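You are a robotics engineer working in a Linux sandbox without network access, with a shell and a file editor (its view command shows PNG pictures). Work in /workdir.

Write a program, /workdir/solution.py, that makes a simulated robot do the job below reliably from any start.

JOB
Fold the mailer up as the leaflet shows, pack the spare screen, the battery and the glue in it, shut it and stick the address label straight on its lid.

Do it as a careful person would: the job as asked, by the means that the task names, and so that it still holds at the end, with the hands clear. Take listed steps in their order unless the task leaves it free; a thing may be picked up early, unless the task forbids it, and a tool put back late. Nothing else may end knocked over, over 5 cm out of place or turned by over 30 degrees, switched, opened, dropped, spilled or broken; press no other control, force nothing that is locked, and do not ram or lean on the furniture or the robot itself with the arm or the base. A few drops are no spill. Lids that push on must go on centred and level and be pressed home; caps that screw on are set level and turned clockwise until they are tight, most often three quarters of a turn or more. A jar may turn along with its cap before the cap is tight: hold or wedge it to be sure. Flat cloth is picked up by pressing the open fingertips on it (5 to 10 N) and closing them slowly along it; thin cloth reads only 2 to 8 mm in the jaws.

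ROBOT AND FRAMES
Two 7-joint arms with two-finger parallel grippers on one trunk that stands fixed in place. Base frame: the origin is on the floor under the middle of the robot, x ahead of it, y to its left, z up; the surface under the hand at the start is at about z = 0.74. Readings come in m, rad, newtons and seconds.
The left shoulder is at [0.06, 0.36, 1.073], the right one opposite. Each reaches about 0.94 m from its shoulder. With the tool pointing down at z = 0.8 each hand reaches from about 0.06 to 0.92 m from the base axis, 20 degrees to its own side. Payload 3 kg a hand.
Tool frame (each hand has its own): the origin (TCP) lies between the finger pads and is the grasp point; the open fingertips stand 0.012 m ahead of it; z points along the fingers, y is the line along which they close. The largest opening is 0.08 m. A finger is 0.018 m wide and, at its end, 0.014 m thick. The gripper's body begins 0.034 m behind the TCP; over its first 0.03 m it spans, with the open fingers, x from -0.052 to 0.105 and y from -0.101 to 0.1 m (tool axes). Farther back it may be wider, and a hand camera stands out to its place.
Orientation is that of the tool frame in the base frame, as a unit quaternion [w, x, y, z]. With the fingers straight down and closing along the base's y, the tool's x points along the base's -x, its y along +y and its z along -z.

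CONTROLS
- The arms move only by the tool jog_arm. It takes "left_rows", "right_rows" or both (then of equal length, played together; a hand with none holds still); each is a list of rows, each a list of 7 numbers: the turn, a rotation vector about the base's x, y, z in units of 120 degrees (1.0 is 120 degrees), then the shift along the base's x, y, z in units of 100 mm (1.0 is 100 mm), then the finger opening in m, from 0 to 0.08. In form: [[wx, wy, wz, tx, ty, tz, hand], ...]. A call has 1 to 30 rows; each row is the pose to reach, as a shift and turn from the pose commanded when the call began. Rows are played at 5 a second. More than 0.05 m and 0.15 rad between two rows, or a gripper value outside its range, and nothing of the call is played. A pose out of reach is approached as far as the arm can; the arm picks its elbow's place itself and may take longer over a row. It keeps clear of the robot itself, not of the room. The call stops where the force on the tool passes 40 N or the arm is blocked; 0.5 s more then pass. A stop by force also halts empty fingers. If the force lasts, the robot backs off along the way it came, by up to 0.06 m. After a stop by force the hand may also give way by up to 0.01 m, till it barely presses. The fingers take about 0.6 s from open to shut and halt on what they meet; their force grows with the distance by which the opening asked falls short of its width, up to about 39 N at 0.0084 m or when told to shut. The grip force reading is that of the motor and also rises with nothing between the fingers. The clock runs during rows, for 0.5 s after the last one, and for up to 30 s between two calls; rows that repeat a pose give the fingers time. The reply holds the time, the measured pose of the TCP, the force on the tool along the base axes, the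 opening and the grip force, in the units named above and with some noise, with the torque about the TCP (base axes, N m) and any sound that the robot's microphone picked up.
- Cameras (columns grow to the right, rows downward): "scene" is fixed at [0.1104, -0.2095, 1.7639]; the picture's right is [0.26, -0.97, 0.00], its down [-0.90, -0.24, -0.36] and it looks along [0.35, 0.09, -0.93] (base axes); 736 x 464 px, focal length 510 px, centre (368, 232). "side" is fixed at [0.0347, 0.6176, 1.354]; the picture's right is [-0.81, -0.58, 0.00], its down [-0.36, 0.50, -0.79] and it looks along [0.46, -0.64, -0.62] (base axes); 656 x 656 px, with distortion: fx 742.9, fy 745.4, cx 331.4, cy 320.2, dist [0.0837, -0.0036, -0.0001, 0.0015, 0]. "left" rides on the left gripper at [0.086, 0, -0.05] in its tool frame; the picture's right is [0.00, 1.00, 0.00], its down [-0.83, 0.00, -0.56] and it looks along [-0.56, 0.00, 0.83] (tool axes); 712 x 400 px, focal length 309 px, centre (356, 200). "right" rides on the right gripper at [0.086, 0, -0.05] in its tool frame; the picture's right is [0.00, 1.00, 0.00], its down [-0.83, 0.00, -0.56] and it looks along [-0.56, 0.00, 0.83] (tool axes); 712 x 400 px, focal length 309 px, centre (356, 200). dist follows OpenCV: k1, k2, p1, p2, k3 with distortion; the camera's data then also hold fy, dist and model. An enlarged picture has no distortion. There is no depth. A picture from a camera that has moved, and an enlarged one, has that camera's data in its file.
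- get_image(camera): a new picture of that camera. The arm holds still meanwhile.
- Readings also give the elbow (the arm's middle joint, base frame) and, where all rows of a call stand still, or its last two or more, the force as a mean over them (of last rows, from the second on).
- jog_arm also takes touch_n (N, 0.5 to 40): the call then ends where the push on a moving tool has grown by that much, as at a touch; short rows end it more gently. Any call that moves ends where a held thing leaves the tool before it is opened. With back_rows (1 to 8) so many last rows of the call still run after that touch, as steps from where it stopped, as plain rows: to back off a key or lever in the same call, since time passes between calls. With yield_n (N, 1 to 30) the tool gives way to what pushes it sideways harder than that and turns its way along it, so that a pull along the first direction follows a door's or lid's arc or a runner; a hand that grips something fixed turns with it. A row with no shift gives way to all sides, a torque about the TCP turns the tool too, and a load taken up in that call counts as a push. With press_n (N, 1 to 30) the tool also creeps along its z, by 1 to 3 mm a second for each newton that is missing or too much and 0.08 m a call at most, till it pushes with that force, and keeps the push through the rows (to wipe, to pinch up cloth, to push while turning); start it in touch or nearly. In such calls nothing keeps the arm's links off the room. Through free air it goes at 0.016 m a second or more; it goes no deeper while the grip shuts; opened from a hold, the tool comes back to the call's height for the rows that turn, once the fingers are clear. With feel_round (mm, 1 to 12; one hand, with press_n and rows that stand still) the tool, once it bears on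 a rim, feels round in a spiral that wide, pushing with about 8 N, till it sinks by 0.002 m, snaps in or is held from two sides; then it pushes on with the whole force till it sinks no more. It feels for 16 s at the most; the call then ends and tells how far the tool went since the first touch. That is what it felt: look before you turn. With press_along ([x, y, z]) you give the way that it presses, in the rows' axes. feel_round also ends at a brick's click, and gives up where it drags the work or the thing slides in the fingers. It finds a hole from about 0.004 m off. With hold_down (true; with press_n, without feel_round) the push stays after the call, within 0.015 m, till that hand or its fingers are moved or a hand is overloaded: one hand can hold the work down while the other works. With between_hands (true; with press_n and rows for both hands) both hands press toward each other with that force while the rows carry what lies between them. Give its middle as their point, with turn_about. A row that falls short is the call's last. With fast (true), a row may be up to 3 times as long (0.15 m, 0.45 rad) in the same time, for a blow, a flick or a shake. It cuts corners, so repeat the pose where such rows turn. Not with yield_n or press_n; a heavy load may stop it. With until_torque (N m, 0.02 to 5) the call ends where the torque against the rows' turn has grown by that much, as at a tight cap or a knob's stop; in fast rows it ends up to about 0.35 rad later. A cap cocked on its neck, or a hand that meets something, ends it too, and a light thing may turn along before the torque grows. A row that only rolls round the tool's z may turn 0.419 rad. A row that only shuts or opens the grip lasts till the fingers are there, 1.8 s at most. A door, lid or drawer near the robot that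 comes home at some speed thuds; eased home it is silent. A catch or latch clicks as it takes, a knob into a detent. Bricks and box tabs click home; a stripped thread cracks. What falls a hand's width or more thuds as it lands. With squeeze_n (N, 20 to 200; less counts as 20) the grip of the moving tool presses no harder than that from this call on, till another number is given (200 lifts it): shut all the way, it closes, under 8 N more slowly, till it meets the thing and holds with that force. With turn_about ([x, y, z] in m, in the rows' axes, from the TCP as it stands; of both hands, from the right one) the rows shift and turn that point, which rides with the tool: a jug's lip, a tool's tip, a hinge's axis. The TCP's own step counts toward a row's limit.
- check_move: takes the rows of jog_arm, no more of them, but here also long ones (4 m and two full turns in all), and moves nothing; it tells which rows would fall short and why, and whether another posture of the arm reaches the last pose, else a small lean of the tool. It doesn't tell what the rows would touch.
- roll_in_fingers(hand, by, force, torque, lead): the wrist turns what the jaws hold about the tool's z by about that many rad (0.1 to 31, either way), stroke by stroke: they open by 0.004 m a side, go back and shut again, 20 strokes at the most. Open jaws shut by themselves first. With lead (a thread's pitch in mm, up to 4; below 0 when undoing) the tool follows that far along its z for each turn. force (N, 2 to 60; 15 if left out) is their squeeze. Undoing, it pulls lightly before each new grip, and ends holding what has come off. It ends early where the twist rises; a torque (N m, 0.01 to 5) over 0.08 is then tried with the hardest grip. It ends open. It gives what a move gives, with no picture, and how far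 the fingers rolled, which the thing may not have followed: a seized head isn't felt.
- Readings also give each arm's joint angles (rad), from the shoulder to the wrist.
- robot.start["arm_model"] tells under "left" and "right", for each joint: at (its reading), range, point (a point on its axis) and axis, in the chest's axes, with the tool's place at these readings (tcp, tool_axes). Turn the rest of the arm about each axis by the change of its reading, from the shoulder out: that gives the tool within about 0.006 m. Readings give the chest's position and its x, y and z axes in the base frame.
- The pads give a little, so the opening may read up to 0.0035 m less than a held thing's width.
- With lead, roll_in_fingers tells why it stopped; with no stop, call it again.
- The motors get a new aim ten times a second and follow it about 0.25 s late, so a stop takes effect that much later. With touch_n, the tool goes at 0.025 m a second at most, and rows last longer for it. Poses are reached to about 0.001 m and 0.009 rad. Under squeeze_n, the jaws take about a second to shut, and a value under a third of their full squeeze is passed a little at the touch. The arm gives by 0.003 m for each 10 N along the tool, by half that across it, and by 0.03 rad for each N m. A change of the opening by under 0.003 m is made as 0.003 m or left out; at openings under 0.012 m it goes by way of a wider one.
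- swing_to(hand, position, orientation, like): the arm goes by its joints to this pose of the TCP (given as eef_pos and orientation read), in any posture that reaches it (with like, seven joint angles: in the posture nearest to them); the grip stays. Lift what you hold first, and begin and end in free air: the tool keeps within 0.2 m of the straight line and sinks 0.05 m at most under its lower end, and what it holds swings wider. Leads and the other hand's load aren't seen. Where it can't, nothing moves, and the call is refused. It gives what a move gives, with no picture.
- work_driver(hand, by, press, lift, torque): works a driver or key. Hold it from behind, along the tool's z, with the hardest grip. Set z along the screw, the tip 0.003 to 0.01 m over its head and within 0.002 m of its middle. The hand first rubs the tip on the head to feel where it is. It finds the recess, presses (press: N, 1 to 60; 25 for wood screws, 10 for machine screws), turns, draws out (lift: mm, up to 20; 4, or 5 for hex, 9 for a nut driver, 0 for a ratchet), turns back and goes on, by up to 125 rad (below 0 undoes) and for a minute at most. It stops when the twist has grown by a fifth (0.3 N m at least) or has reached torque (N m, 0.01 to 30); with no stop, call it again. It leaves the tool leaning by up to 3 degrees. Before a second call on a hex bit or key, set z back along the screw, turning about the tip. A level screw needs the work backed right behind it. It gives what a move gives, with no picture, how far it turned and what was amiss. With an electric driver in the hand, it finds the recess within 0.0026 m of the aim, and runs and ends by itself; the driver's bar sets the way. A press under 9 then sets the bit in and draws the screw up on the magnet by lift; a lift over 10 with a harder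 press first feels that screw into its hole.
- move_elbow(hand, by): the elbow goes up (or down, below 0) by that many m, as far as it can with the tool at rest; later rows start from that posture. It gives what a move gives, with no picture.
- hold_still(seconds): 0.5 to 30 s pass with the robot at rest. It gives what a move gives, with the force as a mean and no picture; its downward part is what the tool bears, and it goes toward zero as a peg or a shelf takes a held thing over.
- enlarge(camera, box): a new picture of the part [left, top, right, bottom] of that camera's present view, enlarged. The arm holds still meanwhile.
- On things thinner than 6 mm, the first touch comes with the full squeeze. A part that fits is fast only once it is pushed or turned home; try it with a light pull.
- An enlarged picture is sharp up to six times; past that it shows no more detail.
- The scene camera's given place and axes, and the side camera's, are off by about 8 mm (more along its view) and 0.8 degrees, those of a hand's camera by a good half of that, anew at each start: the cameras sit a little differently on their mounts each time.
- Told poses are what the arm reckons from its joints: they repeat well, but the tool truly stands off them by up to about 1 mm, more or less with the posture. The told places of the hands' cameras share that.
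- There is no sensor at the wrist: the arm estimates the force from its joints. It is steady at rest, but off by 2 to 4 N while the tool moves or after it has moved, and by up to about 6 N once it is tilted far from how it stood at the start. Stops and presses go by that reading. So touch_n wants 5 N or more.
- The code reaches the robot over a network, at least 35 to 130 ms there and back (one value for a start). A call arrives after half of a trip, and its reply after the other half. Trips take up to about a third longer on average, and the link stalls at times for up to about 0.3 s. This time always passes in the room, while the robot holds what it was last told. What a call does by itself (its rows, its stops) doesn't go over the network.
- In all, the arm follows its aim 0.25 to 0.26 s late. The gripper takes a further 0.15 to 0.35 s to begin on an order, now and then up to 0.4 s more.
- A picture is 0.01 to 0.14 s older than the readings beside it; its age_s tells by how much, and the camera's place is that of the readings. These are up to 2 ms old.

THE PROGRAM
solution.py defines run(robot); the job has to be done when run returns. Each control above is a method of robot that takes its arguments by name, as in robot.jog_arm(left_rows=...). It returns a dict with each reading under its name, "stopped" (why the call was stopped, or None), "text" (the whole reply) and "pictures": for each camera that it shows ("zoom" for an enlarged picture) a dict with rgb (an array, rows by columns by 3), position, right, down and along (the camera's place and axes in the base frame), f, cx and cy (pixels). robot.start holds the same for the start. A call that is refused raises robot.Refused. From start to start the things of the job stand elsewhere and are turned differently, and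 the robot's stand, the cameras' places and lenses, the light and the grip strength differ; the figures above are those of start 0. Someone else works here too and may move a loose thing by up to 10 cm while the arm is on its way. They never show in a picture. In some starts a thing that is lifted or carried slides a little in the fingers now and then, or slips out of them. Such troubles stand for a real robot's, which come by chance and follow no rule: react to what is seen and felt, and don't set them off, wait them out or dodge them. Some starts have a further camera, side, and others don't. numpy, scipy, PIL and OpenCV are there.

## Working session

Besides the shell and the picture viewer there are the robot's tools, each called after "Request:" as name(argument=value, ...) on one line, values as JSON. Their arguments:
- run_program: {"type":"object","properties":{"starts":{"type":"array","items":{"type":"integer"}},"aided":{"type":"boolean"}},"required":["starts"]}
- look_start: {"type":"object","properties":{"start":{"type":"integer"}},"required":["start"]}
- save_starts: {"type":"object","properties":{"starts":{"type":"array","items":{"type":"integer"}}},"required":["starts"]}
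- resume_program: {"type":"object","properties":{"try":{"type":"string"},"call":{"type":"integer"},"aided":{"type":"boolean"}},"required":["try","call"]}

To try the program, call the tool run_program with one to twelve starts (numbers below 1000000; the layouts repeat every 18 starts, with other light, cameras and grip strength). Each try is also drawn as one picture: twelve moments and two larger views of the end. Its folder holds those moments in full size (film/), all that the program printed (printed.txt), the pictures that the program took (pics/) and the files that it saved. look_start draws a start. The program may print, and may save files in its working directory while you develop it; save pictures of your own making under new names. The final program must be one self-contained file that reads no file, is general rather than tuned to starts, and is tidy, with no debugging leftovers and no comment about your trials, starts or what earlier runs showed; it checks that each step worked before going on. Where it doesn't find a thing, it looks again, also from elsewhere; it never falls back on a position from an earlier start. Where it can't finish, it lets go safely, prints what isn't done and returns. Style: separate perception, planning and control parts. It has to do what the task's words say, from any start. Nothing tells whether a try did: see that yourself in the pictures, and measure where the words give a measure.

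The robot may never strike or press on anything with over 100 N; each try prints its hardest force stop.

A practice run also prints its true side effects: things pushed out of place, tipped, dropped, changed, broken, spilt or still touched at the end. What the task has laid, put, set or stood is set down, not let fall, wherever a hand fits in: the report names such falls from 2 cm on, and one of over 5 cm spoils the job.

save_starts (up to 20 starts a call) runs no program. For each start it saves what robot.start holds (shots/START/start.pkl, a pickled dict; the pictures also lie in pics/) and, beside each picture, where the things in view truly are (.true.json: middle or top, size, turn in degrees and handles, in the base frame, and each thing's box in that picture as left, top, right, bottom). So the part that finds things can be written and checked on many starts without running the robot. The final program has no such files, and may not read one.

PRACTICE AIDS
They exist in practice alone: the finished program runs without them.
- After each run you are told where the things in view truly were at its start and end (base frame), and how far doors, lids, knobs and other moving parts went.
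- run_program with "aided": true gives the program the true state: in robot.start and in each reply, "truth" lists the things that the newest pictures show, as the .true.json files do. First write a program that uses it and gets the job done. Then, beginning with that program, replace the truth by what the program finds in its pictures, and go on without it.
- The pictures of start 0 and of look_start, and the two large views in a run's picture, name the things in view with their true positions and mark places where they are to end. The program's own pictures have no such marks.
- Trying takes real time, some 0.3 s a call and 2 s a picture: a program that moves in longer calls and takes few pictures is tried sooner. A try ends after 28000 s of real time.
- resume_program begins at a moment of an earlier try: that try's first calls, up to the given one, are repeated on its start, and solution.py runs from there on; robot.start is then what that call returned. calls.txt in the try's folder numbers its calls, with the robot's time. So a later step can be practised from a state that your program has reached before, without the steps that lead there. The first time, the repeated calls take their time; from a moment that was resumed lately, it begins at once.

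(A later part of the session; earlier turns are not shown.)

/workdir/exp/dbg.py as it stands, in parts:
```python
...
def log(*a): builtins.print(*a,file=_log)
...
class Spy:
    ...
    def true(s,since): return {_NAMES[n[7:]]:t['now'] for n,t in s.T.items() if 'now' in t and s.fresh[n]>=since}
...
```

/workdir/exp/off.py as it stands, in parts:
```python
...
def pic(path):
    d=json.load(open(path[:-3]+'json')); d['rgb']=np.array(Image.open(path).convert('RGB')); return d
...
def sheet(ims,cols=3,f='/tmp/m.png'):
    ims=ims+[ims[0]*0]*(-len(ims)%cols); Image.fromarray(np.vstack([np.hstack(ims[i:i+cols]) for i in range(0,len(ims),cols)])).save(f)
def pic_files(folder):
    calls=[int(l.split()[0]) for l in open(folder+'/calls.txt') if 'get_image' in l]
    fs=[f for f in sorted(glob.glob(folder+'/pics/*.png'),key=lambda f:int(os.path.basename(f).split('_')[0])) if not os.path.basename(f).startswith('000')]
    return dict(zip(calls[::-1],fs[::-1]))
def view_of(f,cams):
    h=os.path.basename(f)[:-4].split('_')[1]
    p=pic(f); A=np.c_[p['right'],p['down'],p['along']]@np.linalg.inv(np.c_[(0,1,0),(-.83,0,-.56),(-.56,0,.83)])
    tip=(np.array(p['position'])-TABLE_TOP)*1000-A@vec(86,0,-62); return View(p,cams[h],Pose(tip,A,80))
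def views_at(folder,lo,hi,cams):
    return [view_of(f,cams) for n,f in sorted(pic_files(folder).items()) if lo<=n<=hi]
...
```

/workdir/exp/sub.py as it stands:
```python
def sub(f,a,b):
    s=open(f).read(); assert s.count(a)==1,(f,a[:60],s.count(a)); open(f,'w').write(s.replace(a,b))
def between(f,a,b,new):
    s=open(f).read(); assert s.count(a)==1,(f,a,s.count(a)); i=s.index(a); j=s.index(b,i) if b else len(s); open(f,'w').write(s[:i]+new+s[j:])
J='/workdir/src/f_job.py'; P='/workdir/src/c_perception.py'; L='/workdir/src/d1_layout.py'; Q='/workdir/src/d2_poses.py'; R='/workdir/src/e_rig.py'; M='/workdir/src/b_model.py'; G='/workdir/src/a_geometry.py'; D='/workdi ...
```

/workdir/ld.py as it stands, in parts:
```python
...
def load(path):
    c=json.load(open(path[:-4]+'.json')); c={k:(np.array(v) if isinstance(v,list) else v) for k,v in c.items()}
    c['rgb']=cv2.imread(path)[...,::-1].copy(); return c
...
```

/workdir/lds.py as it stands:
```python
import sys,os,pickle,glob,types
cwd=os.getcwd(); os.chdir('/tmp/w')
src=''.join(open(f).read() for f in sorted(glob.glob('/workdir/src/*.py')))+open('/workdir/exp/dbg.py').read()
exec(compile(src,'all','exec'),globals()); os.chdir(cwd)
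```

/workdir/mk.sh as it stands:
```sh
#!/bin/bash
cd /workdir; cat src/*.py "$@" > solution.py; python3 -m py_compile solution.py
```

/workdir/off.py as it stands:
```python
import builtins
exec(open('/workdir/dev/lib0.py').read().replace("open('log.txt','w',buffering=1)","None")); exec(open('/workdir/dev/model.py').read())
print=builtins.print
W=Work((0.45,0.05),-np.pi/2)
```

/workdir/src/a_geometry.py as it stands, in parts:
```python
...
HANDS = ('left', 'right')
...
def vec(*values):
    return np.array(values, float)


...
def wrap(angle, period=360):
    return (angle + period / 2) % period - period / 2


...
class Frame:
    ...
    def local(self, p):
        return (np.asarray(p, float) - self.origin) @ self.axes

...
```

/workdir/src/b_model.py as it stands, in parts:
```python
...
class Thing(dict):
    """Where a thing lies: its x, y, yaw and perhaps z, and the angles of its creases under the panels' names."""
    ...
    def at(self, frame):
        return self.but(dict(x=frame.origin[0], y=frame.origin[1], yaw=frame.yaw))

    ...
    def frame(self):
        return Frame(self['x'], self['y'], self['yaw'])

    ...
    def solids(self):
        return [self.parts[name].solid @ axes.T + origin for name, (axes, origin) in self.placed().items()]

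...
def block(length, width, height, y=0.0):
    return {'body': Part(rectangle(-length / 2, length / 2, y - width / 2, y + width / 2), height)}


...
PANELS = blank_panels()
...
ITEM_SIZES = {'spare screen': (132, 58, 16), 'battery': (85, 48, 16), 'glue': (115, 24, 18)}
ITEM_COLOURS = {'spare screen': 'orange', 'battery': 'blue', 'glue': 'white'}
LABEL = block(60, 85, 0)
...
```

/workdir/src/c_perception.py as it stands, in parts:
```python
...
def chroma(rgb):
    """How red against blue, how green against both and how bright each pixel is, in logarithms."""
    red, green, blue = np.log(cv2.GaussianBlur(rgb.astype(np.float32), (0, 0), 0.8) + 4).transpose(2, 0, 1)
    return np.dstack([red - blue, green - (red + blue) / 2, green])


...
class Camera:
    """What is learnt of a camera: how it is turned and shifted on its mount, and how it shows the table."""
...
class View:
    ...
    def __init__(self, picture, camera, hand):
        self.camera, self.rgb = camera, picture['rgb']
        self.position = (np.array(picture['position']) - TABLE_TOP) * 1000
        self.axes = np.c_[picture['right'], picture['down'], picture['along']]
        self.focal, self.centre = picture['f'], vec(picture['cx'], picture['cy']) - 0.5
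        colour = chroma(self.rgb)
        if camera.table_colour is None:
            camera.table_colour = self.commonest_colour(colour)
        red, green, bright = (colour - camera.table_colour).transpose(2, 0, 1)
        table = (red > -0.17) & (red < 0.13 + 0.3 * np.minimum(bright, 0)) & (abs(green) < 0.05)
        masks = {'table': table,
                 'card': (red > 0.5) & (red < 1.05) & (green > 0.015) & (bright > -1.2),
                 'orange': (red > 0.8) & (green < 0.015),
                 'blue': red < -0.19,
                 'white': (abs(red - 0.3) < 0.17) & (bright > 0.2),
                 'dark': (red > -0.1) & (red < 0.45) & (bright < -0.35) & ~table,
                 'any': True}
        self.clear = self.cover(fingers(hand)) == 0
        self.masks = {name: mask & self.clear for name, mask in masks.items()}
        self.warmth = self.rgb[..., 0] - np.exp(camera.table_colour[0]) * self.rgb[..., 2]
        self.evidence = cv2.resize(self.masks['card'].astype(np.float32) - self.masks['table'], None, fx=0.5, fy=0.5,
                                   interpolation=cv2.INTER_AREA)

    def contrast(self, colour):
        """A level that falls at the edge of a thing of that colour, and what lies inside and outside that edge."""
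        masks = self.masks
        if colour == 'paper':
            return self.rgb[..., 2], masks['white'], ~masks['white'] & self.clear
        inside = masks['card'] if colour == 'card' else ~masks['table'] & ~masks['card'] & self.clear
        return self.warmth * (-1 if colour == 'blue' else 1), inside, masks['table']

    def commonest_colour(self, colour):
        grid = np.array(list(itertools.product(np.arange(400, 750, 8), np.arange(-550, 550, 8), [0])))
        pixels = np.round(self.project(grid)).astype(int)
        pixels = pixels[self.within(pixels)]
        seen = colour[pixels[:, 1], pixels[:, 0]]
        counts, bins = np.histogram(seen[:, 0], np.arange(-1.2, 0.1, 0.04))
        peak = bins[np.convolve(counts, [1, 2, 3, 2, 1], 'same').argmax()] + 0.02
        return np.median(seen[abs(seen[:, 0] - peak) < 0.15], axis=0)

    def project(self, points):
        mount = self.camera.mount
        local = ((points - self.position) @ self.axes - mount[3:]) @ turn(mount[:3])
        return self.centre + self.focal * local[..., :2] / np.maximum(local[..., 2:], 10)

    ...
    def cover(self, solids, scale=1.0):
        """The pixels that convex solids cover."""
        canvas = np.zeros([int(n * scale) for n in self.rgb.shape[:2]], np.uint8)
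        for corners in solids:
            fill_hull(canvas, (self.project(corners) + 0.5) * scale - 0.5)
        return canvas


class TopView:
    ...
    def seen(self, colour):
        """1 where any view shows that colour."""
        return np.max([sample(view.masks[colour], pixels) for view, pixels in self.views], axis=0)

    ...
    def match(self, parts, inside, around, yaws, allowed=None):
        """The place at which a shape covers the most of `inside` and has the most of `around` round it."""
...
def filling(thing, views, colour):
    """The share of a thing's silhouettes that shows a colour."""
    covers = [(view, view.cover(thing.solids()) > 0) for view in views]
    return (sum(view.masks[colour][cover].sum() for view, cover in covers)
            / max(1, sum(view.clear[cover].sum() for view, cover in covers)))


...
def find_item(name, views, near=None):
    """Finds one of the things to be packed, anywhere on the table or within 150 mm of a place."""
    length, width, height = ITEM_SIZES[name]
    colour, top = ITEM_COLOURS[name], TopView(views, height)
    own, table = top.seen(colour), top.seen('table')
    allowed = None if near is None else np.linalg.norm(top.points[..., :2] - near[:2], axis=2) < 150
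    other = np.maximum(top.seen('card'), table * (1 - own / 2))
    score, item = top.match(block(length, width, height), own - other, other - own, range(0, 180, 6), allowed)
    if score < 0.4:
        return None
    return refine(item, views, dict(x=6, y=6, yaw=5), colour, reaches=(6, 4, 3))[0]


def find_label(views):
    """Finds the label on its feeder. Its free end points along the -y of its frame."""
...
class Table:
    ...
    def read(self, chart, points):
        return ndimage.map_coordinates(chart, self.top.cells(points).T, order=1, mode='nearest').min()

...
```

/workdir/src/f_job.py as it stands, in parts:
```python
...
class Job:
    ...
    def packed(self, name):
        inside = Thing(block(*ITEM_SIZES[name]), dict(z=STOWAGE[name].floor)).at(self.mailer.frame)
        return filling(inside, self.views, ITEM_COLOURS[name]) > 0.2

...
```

```bash
cd /workdir; ls runs/161_start10 | head -30; ls runs/161_start10/pics | head -12; cat runs/161_start10/pics/005*.json | head -c 700; echo; sed -n 28,42p runs/161_start10/calls.txt | cut -c1-150
```

```text
calls.txt
film
film.png
log.txt
pics
printed.txt
solution.py
state119.pkl
state140.pkl
state173.pkl
state189.pkl
state205.pkl
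state225.pkl
state244.pkl
state7.pkl
state94.pkl
table.npz
truth119.pkl
truth140.pkl
truth173.pkl
truth189.pkl
truth205.pkl
truth225.pkl
truth244.pkl
truth94.pkl
000_left.json
000_left.png
000_right.json
000_right.png
000_scene.json
000_scene.png
000_side.json
000_side.png
003_left.json
003_left.png
004_right.json
004_right.png

28 44.2 s get_image
29 47.0 s jog_arm
30 49.1 s swing_to
31 52.9 s jog_arm
32 52.9 s get_image
33 55.0 s jog_arm
34 55.1 s get_image
35 57.7 s jog_arm
36 60.4 s swing_to
37 64.1 s jog_arm
38 64.1 s get_image
39 66.1 s jog_arm
40 66.2 s get_image
41 68.8 s jog_arm
42 71.6 s swing_tocat: 'runs/161_start10/pics/005*.json': No such file or directory
```

Request:
save_starts(starts=[1000,1001,1002,1003,1004,1005,1006,1007,1008,1009,1010,1011,1012,1013,1014,1015,1016,1017,1018,1019])

```text
shots/1000: start.pkl, pics/000_scene.true.json, pics/000_right.true.json, pics/000_left.true.json, pics/000_side.true.json
shots/1001: start.pkl, pics/000_scene.true.json, pics/000_right.true.json, pics/000_left.true.json, pics/000_side.true.json
shots/1002: start.pkl, pics/000_scene.true.json, pics/000_right.true.json, pics/000_left.true.json, pics/000_side.true.json
shots/1003: start.pkl, pics/000_scene.true.json, pics/000_right.true.json, pics/000_left.true.json, pics/000_side.true.json
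shots/1004: start.pkl, pics/000_scene.true.json, pics/000_right.true.json, pics/000_left.true.json, pics/000_side.true.json
shots/1005: start.pkl, pics/000_scene.true.json, pics/000_right.true.json, pics/000_left.true.json, pics/000_side.true.json
shots/1006: start.pkl, pics/000_scene.true.json, pics/000_right.true.json, pics/000_left.true.json, pics/000_side.true.json
shots/1007: start.pkl, pics/000_scene.true.json, pics/000_right.true.json, pics/000_left.true.json, pics/000_side.true.json
shots/1008: start.pkl, pics/000_scene.true.json, pics/000_right.true.json, pics/000_left.true.json, pics/000_side.true.json
shots/1009: start.pkl, pics/000_scene.true.json, pics/000_right.true.json, pics/000_left.true.json, pics/000_side.true.json
shots/1010: start.pkl, pics/000_scene.true.json, pics/000_right.true.json, pics/000_left.true.json, pics/000_side.true.json
shots/1011: start.pkl, pics/000_scene.true.json, pics/000_right.true.json, pics/000_left.true.json, pics/000_side.true.json
shots/1012: start.pkl, pics/000_scene.true.json, pics/000_right.true.json, pics/000_left.true.json, pics/000_side.true.json
shots/1013: start.pkl, pics/000_scene.true.json, pics/000_right.true.json, pics/000_left.true.json, pics/000_side.true.json
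shots/1014: start.pkl, pics/000_scene.true.json, pics/000_right.true.json, pics/000_left.true.json, pics/000_side.true.json
shots/1015: start.pkl, pics/000_scene.true.json, pics/000_right.true.json, pics/000_left.true.json, pics/000_side.true.json
shots/1016: start.pkl, pics/000_scene.true.json, pics/000_right.true.json, pics/000_left.true.json, pics/000_side.true.json
shots/1017: start.pkl, pics/000_scene.true.json, pics/000_right.true.json, pics/000_left.true.json, pics/000_side.true.json
shots/1018: start.pkl, pics/000_scene.true.json, pics/000_right.true.json, pics/000_left.true.json, pics/000_side.true.json
shots/1019: start.pkl, pics/000_scene.true.json, pics/000_right.true.json, pics/000_left.true.json, pics/000_side.true.json
```

```bash
cd /workdir; python3 -c "
import json
d=json.load(open('shots/1000/pics/000_left.true.json'))
print(type(d)); L=d if isinstance(d,list) else d.get('things',d)
for t in L: print(str(t)[:260])
"
cat > /tmp/t3.py <<'EOT'
exec(open('/workdir/exp/off.py').read())
ims=[]
for k in range(1000,1020):
    for h in HANDS:
        ims.append(cv2.resize(pic(f'/workdir/shots/{k}/pics/000_{h}.png')['rgb'],(267,150),interpolation=cv2.INTER_AREA))
sheet(ims,6)
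EOT
python3 /tmp/t3.py
```

```text
<class 'dict'>
{'name': 'mailer', 'centre': [0.455, 0.002, 0.741], 'size': [0.176, 0.098, 0.003], 'yaw': -151.0, 'tilt': 0, 'foot_top_z': [0.74, 0.743], 'box': [0, 0, 153, 104]}
{'name': 'spare screen', 'centre': [0.39, 0.249, 0.748], 'size': [0.132, 0.058, 0.016], 'yaw': -26.0, 'tilt': 0, 'foot_top_z': [0.74, 0.756], 'box': [273, 0, 298, 10]}
{'name': 'mailer inside', 'top': [0.457, -0.002, 0.743], 'size': [0.132, 0.071], 'yaw': -151.0}
{'name': 'battery', 'centre': [0.448, 0.439, 0.748], 'size': [0.085, 0.048, 0.016], 'yaw': 153.0, 'tilt': 0, 'foot_top_z': [0.74, 0.756], 'box': [444, 0, 520, 51]}
{'name': 'glue', 'centre': [0.692, 0.268, 0.749], 'size': [0.115, 0.024, 0.018], 'yaw': -177.0, 'tilt': 0, 'foot_top_z': [0.74, 0.758], 'box': [313, 163, 340, 237]}
{'name': 'address label', 'centre': [0.389, -0.336, 0.815], 'size': [0.06, 0.085, 0.0], 'yaw': -65.0, 'tilt': 0, 'foot_top_z': [0.814, 0.816]}
{'name': 'mailer tuck flap', 'centre': [0.569, -0.207, 0.741], 'handles': [[0.579, -0.226, 0.741]], 'moves': 'turns', 'axis': [-0.88, -0.48, 0.0], 'pivot': [0.555, -0.182, 0.741], 'now': -0.0, 'shut_open': [90.0, 0.0]}
{'name': 'mailer left lid wing', 'centre': [0.621, -0.091, 0.741], 'handles': [[0.646, -0.087, 0.741]], 'moves': 'turns', 'axis': [0.48, -0.88, 0.0], 'pivot': [0.6, -0.102, 0.741], 'now': 0.0, 'shut_open': [90.0, 0.0], 'box': [6, 123, 71, 180]}
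{'name': 'mailer lid', 'centre': [0.533, -0.14, 0.741], 'moves': 'turns', 'axis': [-0.88, -0.48, 0.0], 'pivot': [0.51, -0.099, 0.741], 'now': -0.0, 'shut_open': [90.0, 0.0], 'box': [0, 80, 49, 156]}
{'name': 'mailer left back ear', 'centre': [0.587, -0.018, 0.741], 'handles': [[0.599, -0.007, 0.741]], 'moves': 'turns', 'axis': [0.48, -0.88, 0.0], 'pivot': [0.569, -0.03, 0.741], 'now': 0.0, 'shut_open': [90.0, 0.0], 'box': [56, 103, 120, 150]}
{'name': 'mailer back wall', 'centre': [0.495, -0.07, 0.741], 'moves': 'turns', 'axis': [-0.88, -0.48, 0.0], 'pivot': [0.479, -0.041, 0.741], 'now': -0.0, 'shut_open': [90.0, 0.0], 'box': [0, 15, 90, 128]}
{'name': 'mailer leaflet', 'centre': [0.84, -0.047, 0.873], 'size': [0.42, 0.193, 0.265], 'yaw': -86.0, 'tilt': 0, 'foot_top_z': [0.74, 1.005], 'box': [0, 220, 280, 400]}
{'name': 'mailer right lid wing', 'centre': [0.444, -0.188, 0.741], 'handles': [[0.427, -0.207, 0.741]], 'moves': 'turns', 'axis': [-0.48, 0.88, 0.0], 'pivot': [0.464, -0.176, 0.741], 'now': 0.0, 'shut_open': [90.0, 0.0]}
{'name': 'label feeder', 'centre': [0.426, -0.319, 0.777], 'size': [0.12, 0.118, 0.075], 'yaw': -65.0, 'tilt': 0, 'foot_top_z': [0.74, 0.815]}
{'name': 'mailer right back ear', 'centre': [0.4, -0.12, 0.741], 'handles': [[0.385, -0.124, 0.741]], 'moves': 'turns', 'axis': [-0.48, 0.88, 0.0], 'pivot': [0.42, -0.111, 0.741], 'now': 0.0, 'shut_open': [90.0, 0.0]}
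{'name': 'mailer left outer wall', 'centre': [0.562, 0.06, 0.741], 'moves': 'turns', 'axis': [0.48, -0.88, 0.0], 'pivot': [0.533, 0.044, 0.741], 'now': -0.0, 'shut_open': [90.0, 0.0], 'box': [93, 60, 198, 150]}
```

View /tmp/m.png

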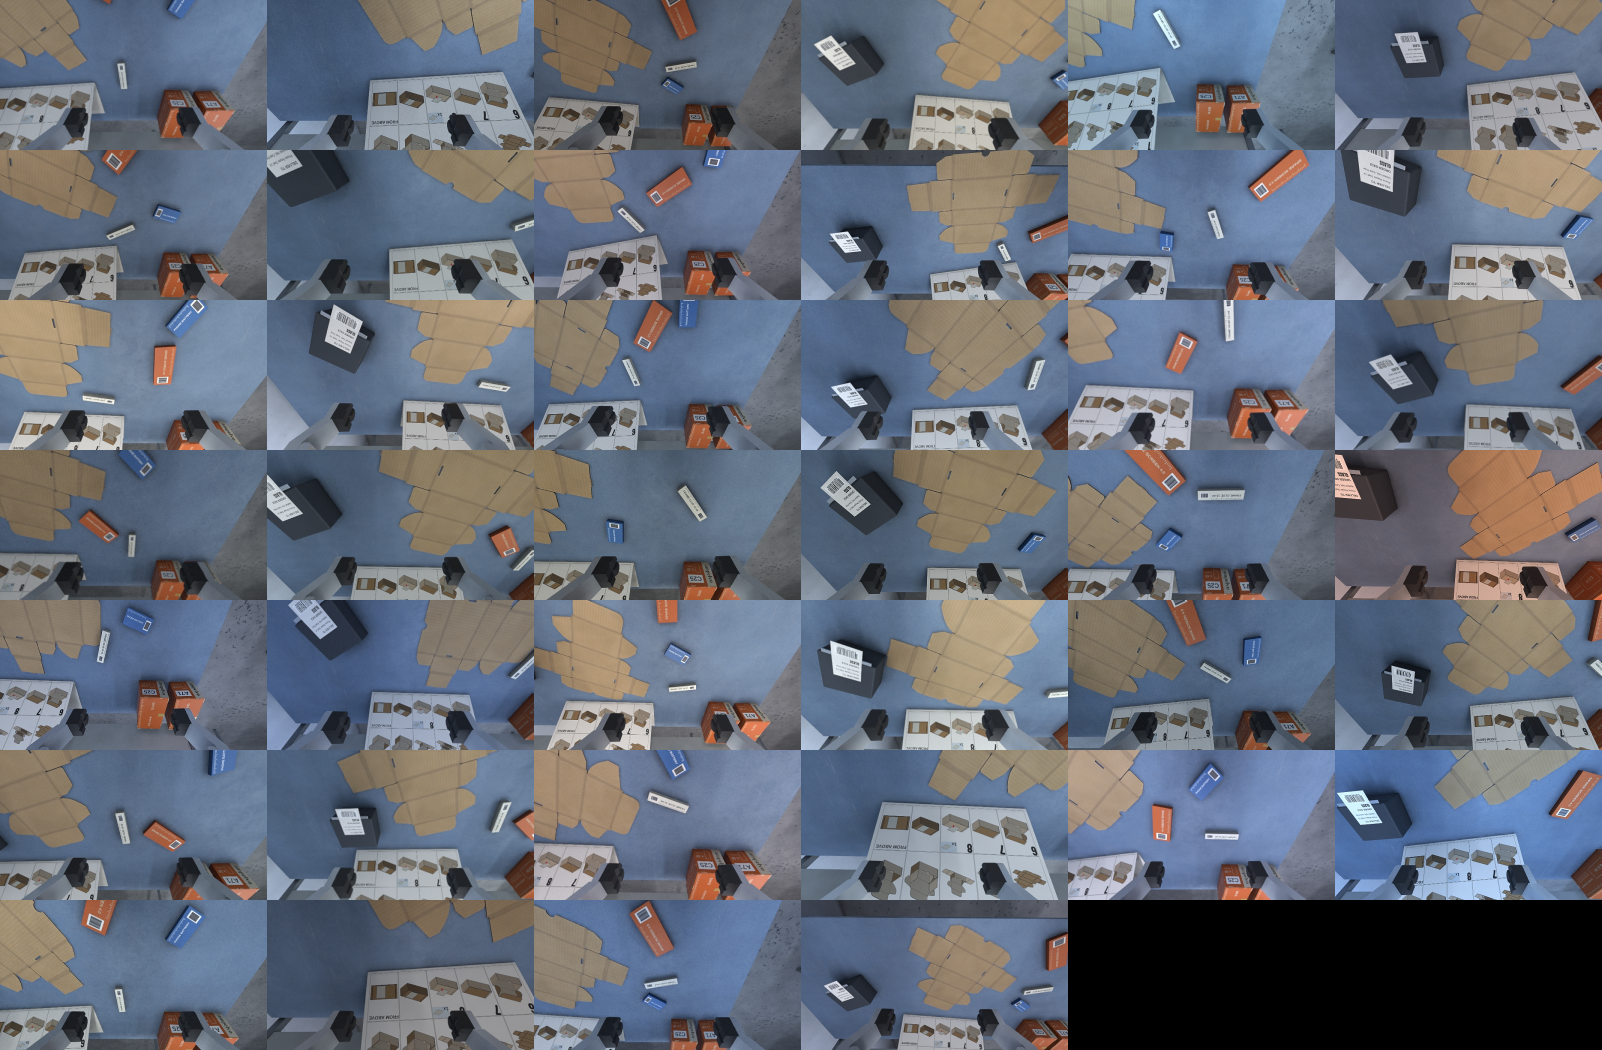

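```bash
cd /workdir; cat > exp/colours.py <<'EOT'
exec(open('/workdir/exp/off.py').read())
import sys
np.set_printoptions(precision=2,suppress=True)
rows=[]
for k in sorted(map(int,os.listdir('/workdir/shots'))):
    T={}
    for f in glob.glob(f'/workdir/shots/{k}/pics/000_*.true.json'):
        d=json.load(open(f)); 
        for t in d['things']: T[t['name']]=t
    for h in HANDS:
        cam=Camera(); v=view_of(f'/workdir/shots/{k}/pics/000_{h}.png',{h:cam})
        c=chroma(v.rgb)-cam.table_colour; row={'k':f'{k}{h[0]}','table':cam.table_colour}
        for n,cls,parts in (('mailer','card',PANELS),('spare screen','orange',None),('battery','blue',None),('glue',ITEM_COLOURS['glue'],None),('address label','white',LABEL)):
            if n not in T: continue
            t=T[n]; parts=parts or block(*ITEM_SIZES[n]); th=Thing(parts,dict(x=t['centre'][0]*1000,y=t['centre'][1]*1000,yaw=t['yaw'],z=75 if n=='address label' else 0))
            if (v.project(np.vstack(th.solids()))[:,1]>2000).any(): continue
            m=cv2.erode(v.cover(th.solids()),np.ones((7,7),np.uint8))>0; m&=v.clear
            if m.sum()>300: row[n]=(np.median(c[m],axis=0),v.masks[cls][m].mean())
        rows.append(row)
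A=np.array([r['table'] for r in rows]); print('table',np.percentile(A,[0,5,50,95,100],axis=0).T)
print([ (r['k'],r['table']) for r in rows if r['table'][0]>-0.2 or r['table'][0]<-0.65])
for n in ('mailer','spare screen','battery','glue','address label'):
    R=[r for r in rows if n in r]; A=np.array([[*r[n][0],r[n][1]] for r in R]); print(n,len(R)); print(np.percentile(A,[0,5,50,95,100],axis=0).T)
    print('  worst',[(r['k'],r[n][0],round(r[n][1],2)) for r in sorted(R,key=lambda r:r[n][1])[:3]])
EOT
python3 exp/colours.py
```

```text
table [[-0.67 -0.5  -0.37 -0.22 -0.06]
 [-0.07 -0.04 -0.02  0.01  0.02]
 [ 4.4   4.57  4.74  4.95  5.33]]
[('0l', array([-0.15, -0.05,  4.73], dtype=float32)), ('6l', array([-0.17, -0.02,  5.07], dtype=float32)), ('1011r', array([-0.06, -0.07,  4.57], dtype=float32)), ('1017r', array([-0.67, -0.02,  4.81], dtype=float32))]
mailer 76
[[0.6  0.68 0.72 0.75 0.76]
 [0.05 0.05 0.06 0.06 0.09]
 [0.04 0.08 0.18 0.32 0.4 ]
 [0.9  0.96 0.99 1.   1.  ]]
  worst [('1003r', array([0.73, 0.06, 0.23], dtype=float32), np.float64(0.9)), ('1010l', array([0.74, 0.06, 0.09], dtype=float32), np.float64(0.94)), ('1006r', array([0.69, 0.05, 0.21], dtype=float32), np.float64(0.94))]
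spare screen 41
[[ 0.91  1.06  1.2   1.29  1.35]
 [-0.1  -0.1  -0.08 -0.04 -0.01]
 [-0.35 -0.25 -0.15  0.06  0.13]
 [ 0.51  0.64  0.83  0.91  0.99]]
  worst [('13l', array([ 0.91, -0.03, -0.17], dtype=float32), np.float64(0.51)), ('10l', array([ 1.11, -0.01, -0.22], dtype=float32), np.float64(0.58)), ('1003l', array([ 1.17, -0.07, -0.2 ], dtype=float32), np.float64(0.64))]
battery 40
[[-0.44 -0.43 -0.36 -0.23 -0.2 ]
 [-0.02 -0.02 -0.01  0.    0.01]
 [-0.27 -0.19 -0.08  0.16  0.18]
 [ 0.52  0.55  0.72  0.81  0.82]]
  worst [('11r', array([-0.2 , -0.01,  0.17], dtype=float32), np.float64(0.52)), ('1001r', array([-0.22, -0.01,  0.16], dtype=float32), np.float64(0.54)), ('1017l', array([-0.25, -0.02, -0.17], dtype=float32), np.float64(0.55))]
glue 56
[[ 0.26  0.28  0.36  0.38  0.4 ]
 [ 0.01  0.02  0.03  0.03  0.05]
 [-0.32 -0.14  0.47  0.59  0.65]
 [ 0.06  0.41  0.7   0.9   0.92]]
  worst [('12r', array([ 0.29,  0.03, -0.31], dtype=float32), np.float64(0.06)), ('16l', array([ 0.32,  0.02, -0.32], dtype=float32), np.float64(0.36)), ('1019r', array([ 0.3 ,  0.03, -0.08], dtype=float32), np.float64(0.4))]
address label 33
[[0.28 0.29 0.32 0.35 0.47]
 [0.   0.01 0.01 0.02 0.06]
 [0.47 0.5  0.65 0.72 0.74]
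 [0.39 0.82 0.93 0.99 0.99]]
  worst [('1017r', array([0.47, 0.06, 0.65], dtype=float32), np.float64(0.39)), ('1003r', array([0.32, 0.01, 0.54], dtype=float32), np.float64(0.8)), ('0r', array([0.29, 0.01, 0.47], dtype=float32), np.float64(0.83))]
```

```bash
cd /workdir; cat > exp/items.py <<'EOT'
exec(open('/workdir/exp/off.py').read())
import sys,re
np.set_printoptions(precision=0,suppress=True)
tot=[]
for F in sorted(glob.glob('/workdir/runs/1[4-9]*_start*')):
    if not os.path.exists(F+'/state7.pkl'): continue
    log_=open(F+'/log.txt').read().split('\n'); files=pic_files(F)
    marks=[(int(m[1]),m[2],m[3].strip()) for l in log_ if (m:=re.match(r'#(\d+) (\w+)(.*)',l)) and m[2] not in('STOP','heard')]
    states=sorted(int(f.split('state')[-1][:-4]) for f in glob.glob(F+'/state*.pkl')); out=[]
    for (n,what,name),nxt in zip(marks,marks[1:]):
        if what not in('set_aside','pack'): continue
        st=pickle.load(open(f'{F}/state{max(s for s in states if s<=n)}.pkl','rb')); ref=st['items'][name]
        for c in [c for c in sorted(files) if n<c<=nxt[0]-(7 if nxt[1]=='look' else 0) and 'left' in files[c]][:2]:
            v=view_of(files[c],st['cameras']); it=find_item(name,[v],ref.frame.origin)
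            e=vec(99,99,99) if it is None else vec(*ref.frame.local(it.frame.origin)[:2],wrap(it['yaw']-ref['yaw'],180)); tot.append(e)
            if abs(e[0])>5 or abs(e[1])>2 or abs(e[2])>2: out.append(f'{c}{name[0]}{e}')
    print(os.path.basename(F),*out)
A=abs(np.array(tot)); np.set_printoptions(precision=1); print(len(A),np.percentile(A,[50,90,97],axis=0))
EOT
python3 exp/items.py
```

```text
148_start2 13s[5. 1. 0.] 30b[7. 3. 0.]
148_start5 11b[ 1. -3.  0.] 13b[ 3. -3.  0.]
148_start8 459s[-6. -1.  0.]
148_start9
158_start0 28g[-5. -1.  0.] 30g[-7. -0.  0.]
158_start1
158_start2 28b[ 5.  2. -0.] 30b[6. 3. 0.] 537g[-4. -2.  0.] 539g[-1. -3.  0.]
158_start8
161_start10 11b[ -3.  16. -27.] 15b[  6.  11. -28.] 32g[-0.  5. -6.] 34g[ 1. -2.  2.]
161_start3 57b[ 7.  1. -0.] 59b[11.  2.  0.] 510b[ 6. -0. -0.]
161_start4 11b[ 1. -3.  0.] 13b[ 4. -2.  0.] 45g[ 4.  2. -1.] 47g[ 5.  2. -0.]
161_start6 13b[-12.  -1.   0.]
161_start7 11b[ 4. -4.  0.] 13b[ 7. -5. -0.] 28s[ 0. -5.  0.] 30s[ 1. -5. -0.] 45g[-7. -3. -1.] 47g[-8. -3.  0.] 516b[-6.  1. -0.] 518b[-6.  1.  1.]
161_start8
148 [[1.2 0.5 0.2]
 [5.2 2.5 0.7]
 [7.  4.6 1.7]]
```

```bash
cd /workdir; head -8 runs/161_start10/log.txt; cp src/c_perception.py /tmp/c_old.py; python3 - <<'EOT'
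exec(open('/workdir/exp/sub.py').read())
between(P,"        table = (red > -0.17)","        self.clear =",'''        ground = (red > -0.17) & (red < 0.13) & (abs(green) < 0.05)
        table = ground & (red < 0.13 + 0.3 * bright)
        neutral = (red > 0.13) & ((red < 0.47) | (self.rgb[..., 2] > 250))
        headroom = np.log(259) - camera.table_colour[2]
        masks = {'table': table,
                 'ground': ground,
                 'card': (red > 0.5) & (red < 1.05) & (green > 0.015) & (bright > -1.2) & ~neutral,
                 'orange': (red > 0.8) & (green < 0.015),
                 'blue': red < -0.19,
                 'white': neutral & (bright > min(0.2, headroom - 0.3)),
                 'pale': neutral & (red > 0.2) & (bright > -0.25),
                 'dark': (red > -0.1) & (red < 0.45) & (bright < -0.35) & ~table,
                 'any': True}
''')
between(P,"        inside = masks['card'] if colour","    def commonest",'''        if colour == 'card':
            return self.warmth, masks['card'], masks['table']
        return self.warmth * (-1 if colour == 'blue' else 1), ~masks['ground'] & ~masks['card'] & self.clear, masks['ground']

''')
sub(P,"np.arange(-1.2, 0.1, 0.04)","np.arange(-1.2, 0.22, 0.04)")
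sub(P,"own, table = top.seen(colour), top.seen('table')","own, table = top.seen(colour), top.seen('ground')")
sub(P,"colour, reaches=(6, 4, 3))[0]","colour, reaches=(6, 4, 3) if near is None else (16, 8, 4, 3))[0]")
sub(M,"'glue': 'white'","'glue': 'pale'")
EOT
python3 exp/items.py; python3 exp/colours.py | grep -A6 -E "^(glue|address)"
```

```text
survey [ 2. -0. -0.] [-0.  0. -0.] [ -5. -10.  27.] [2. 2. 1.] [ 3. -4. -0.] places (490, 20, 16) (400, 140, 20)
#7 set_aside battery
located #11 battery moved 82 err [-8.  6.  0.]
#21 set_down battery
#28 set_aside glue
located #32 glue moved 17 err [ 2.  7. -5.]
located #34 glue moved 22 err [3. 0. 2.]
located #40 glue moved 30 err [ 4. -7. 11.]
148_start2 30b[ 5.  2. -0.]
148_start5 11b[ 1. -3.  0.] 13b[ 1. -3. -0.]
148_start8
148_start9
158_start0 47s[ 2. -2. -0.]
158_start1
158_start2 28b[4. 2. 0.] 30b[5. 2. 0.] 537g[-4. -3.  0.] 539g[-4. -3.  0.]
158_start8
161_start10 11b[  7.  11. -28.] 15b[  6.  11. -28.]
161_start3 510b[ 7. -0. -0.] 512b[ 5. -0. -1.]
161_start4 11b[ 1. -3.  0.] 13b[ 3. -3. -0.] 45g[ 3.  2. -0.] 47g[ 3.  2. -0.]
161_start6
161_start7 11b[ 4. -4.  0.] 13b[ 5. -4.  0.] 28s[-2. -5.  0.] 30s[-1. -5.  0.] 45g[-5. -3. -0.] 47g[-6. -3. -0.]
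161_start8
148 [[1.  0.5 0.2]
 [4.  2.4 0.5]
 [5.3 4.2 1.1]]
glue 56
[[ 0.26  0.28  0.36  0.38  0.4 ]
 [ 0.01  0.02  0.03  0.03  0.05]
 [-0.32 -0.14  0.47  0.59  0.65]
 [ 0.39  0.5   0.89  0.99  1.  ]]
  worst [('12r', array([ 0.29,  0.03, -0.31], dtype=float32), np.float64(0.39)), ('16l', array([ 0.32,  0.02, -0.32], dtype=float32), np.float64(0.47)), ('1019r', array([ 0.3 ,  0.03, -0.08], dtype=float32), np.float64(0.5))]
address label 33
[[0.28 0.29 0.32 0.35 0.47]
 [0.   0.01 0.01 0.02 0.06]
 [0.47 0.5  0.65 0.72 0.74]
 [0.8  0.83 0.93 0.99 0.99]]
  worst [('1003r', array([0.32, 0.01, 0.54], dtype=float32), np.float64(0.8)), ('0r', array([0.29, 0.01, 0.47], dtype=float32), np.float64(0.83)), ('1006r', array([0.3, 0. , 0.5], dtype=float32), np.float64(0.84))]
```

```bash
cd /workdir; cat > /tmp/t4.py <<'EOT'
exec(open('/workdir/exp/off.py').read())
import re
np.set_printoptions(precision=0,suppress=True)
for F in sorted(glob.glob('/workdir/runs/1[5-9][0-9]_start*')):
    if not os.path.exists(F+'/state7.pkl'): continue
    st=pickle.load(open(F+'/state7.pkl','rb')); V=views_at(F,1,7,st['cameras']); out=[]
    for n,ref in st['items'].items():
        it=find_item(n,V); out.append(vec(it['x']-ref['x'],it['y']-ref['y'],wrap(it['yaw']-ref['yaw'],180)))
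    it=find_label(V); ref=st['label']; out.append(vec(it['x']-ref['x'],it['y']-ref['y'],wrap(it['yaw']-ref['yaw'])))
    s=''
    for l in open(F+'/log.txt'):
        if ' in 0' in l:
            n=int(l.split()[0][1:]); st=pickle.load(open(f'{F}/state{n}.pkl','rb')); V=views_at(F,n-7,n,st['cameras'])
            s+=' %.2f'%filling(Thing(block(*ITEM_SIZES['glue']),dict(z=35)).at(st['mailer'].frame),V,'pale')
    print(os.path.basename(F),*out,s)
EOT
python3 /tmp/t4.py
```

```text
158_start0 [-0.  0. -0.] [-0. -0.  0.] [-0. -0. -0.] [0. 0. 0.]  0.00 0.00 0.00 0.00 0.07 0.07 0.76
158_start1 [ 0. -0.  0.] [ 0.  0. -0.] [0. 0. 0.] [0. 0. 0.]  0.00 0.00 0.04 0.07 0.75
158_start2 [ 0. -0.  0.] [-1.  0.  0.] [ 0.  0. -0.] [0. 0. 0.]  0.00 0.00 0.08 0.08 0.78
158_start8 [0. 0. 0.] [0. 0. 0.] [0. 0. 0.] [0. 0. 0.] 
161_start10 [ 0. -0. -0.] [0. 0. 0.] [ 0.  0. -0.] [-0.  0.  0.] 
161_start3 [ 0.  0. -0.] [-0. -0.  0.] [ 0. -0.  0.] [0. 0. 0.]  0.00 0.00 0.07 0.11 0.75
161_start4 [ 1. -0. -0.] [ 0. -0. -0.] [ 0.  0. -0.] [0. 0. 0.]  0.00 0.00 0.09 0.09 0.78
161_start6 [-0. -0.  0.] [-0. -0.  0.] [0. 0. 0.] [ 0. -0.  0.]  0.00 0.00 0.10 0.06 0.71
161_start7 [-0. -0.  0.] [0. 0. 0.] [ 1.  0. -0.] [-0. -0. -0.]  0.00 0.00 0.00 0.05 0.09 0.76
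161_start8 [ 0.  0. -0.] [0. 0. 0.] [0. 0. 0.] [0. 0. 0.]  0.00 0.00 0.09 0.08 0.77
```

```bash
cd /workdir; sed -i "s/ITEM_COLOURS\[name\]) > 0.2/ITEM_COLOURS[name]) > 0.3/" src/f_job.py; ./mk.sh exp/dbg.py
```

```text
(no output)
```

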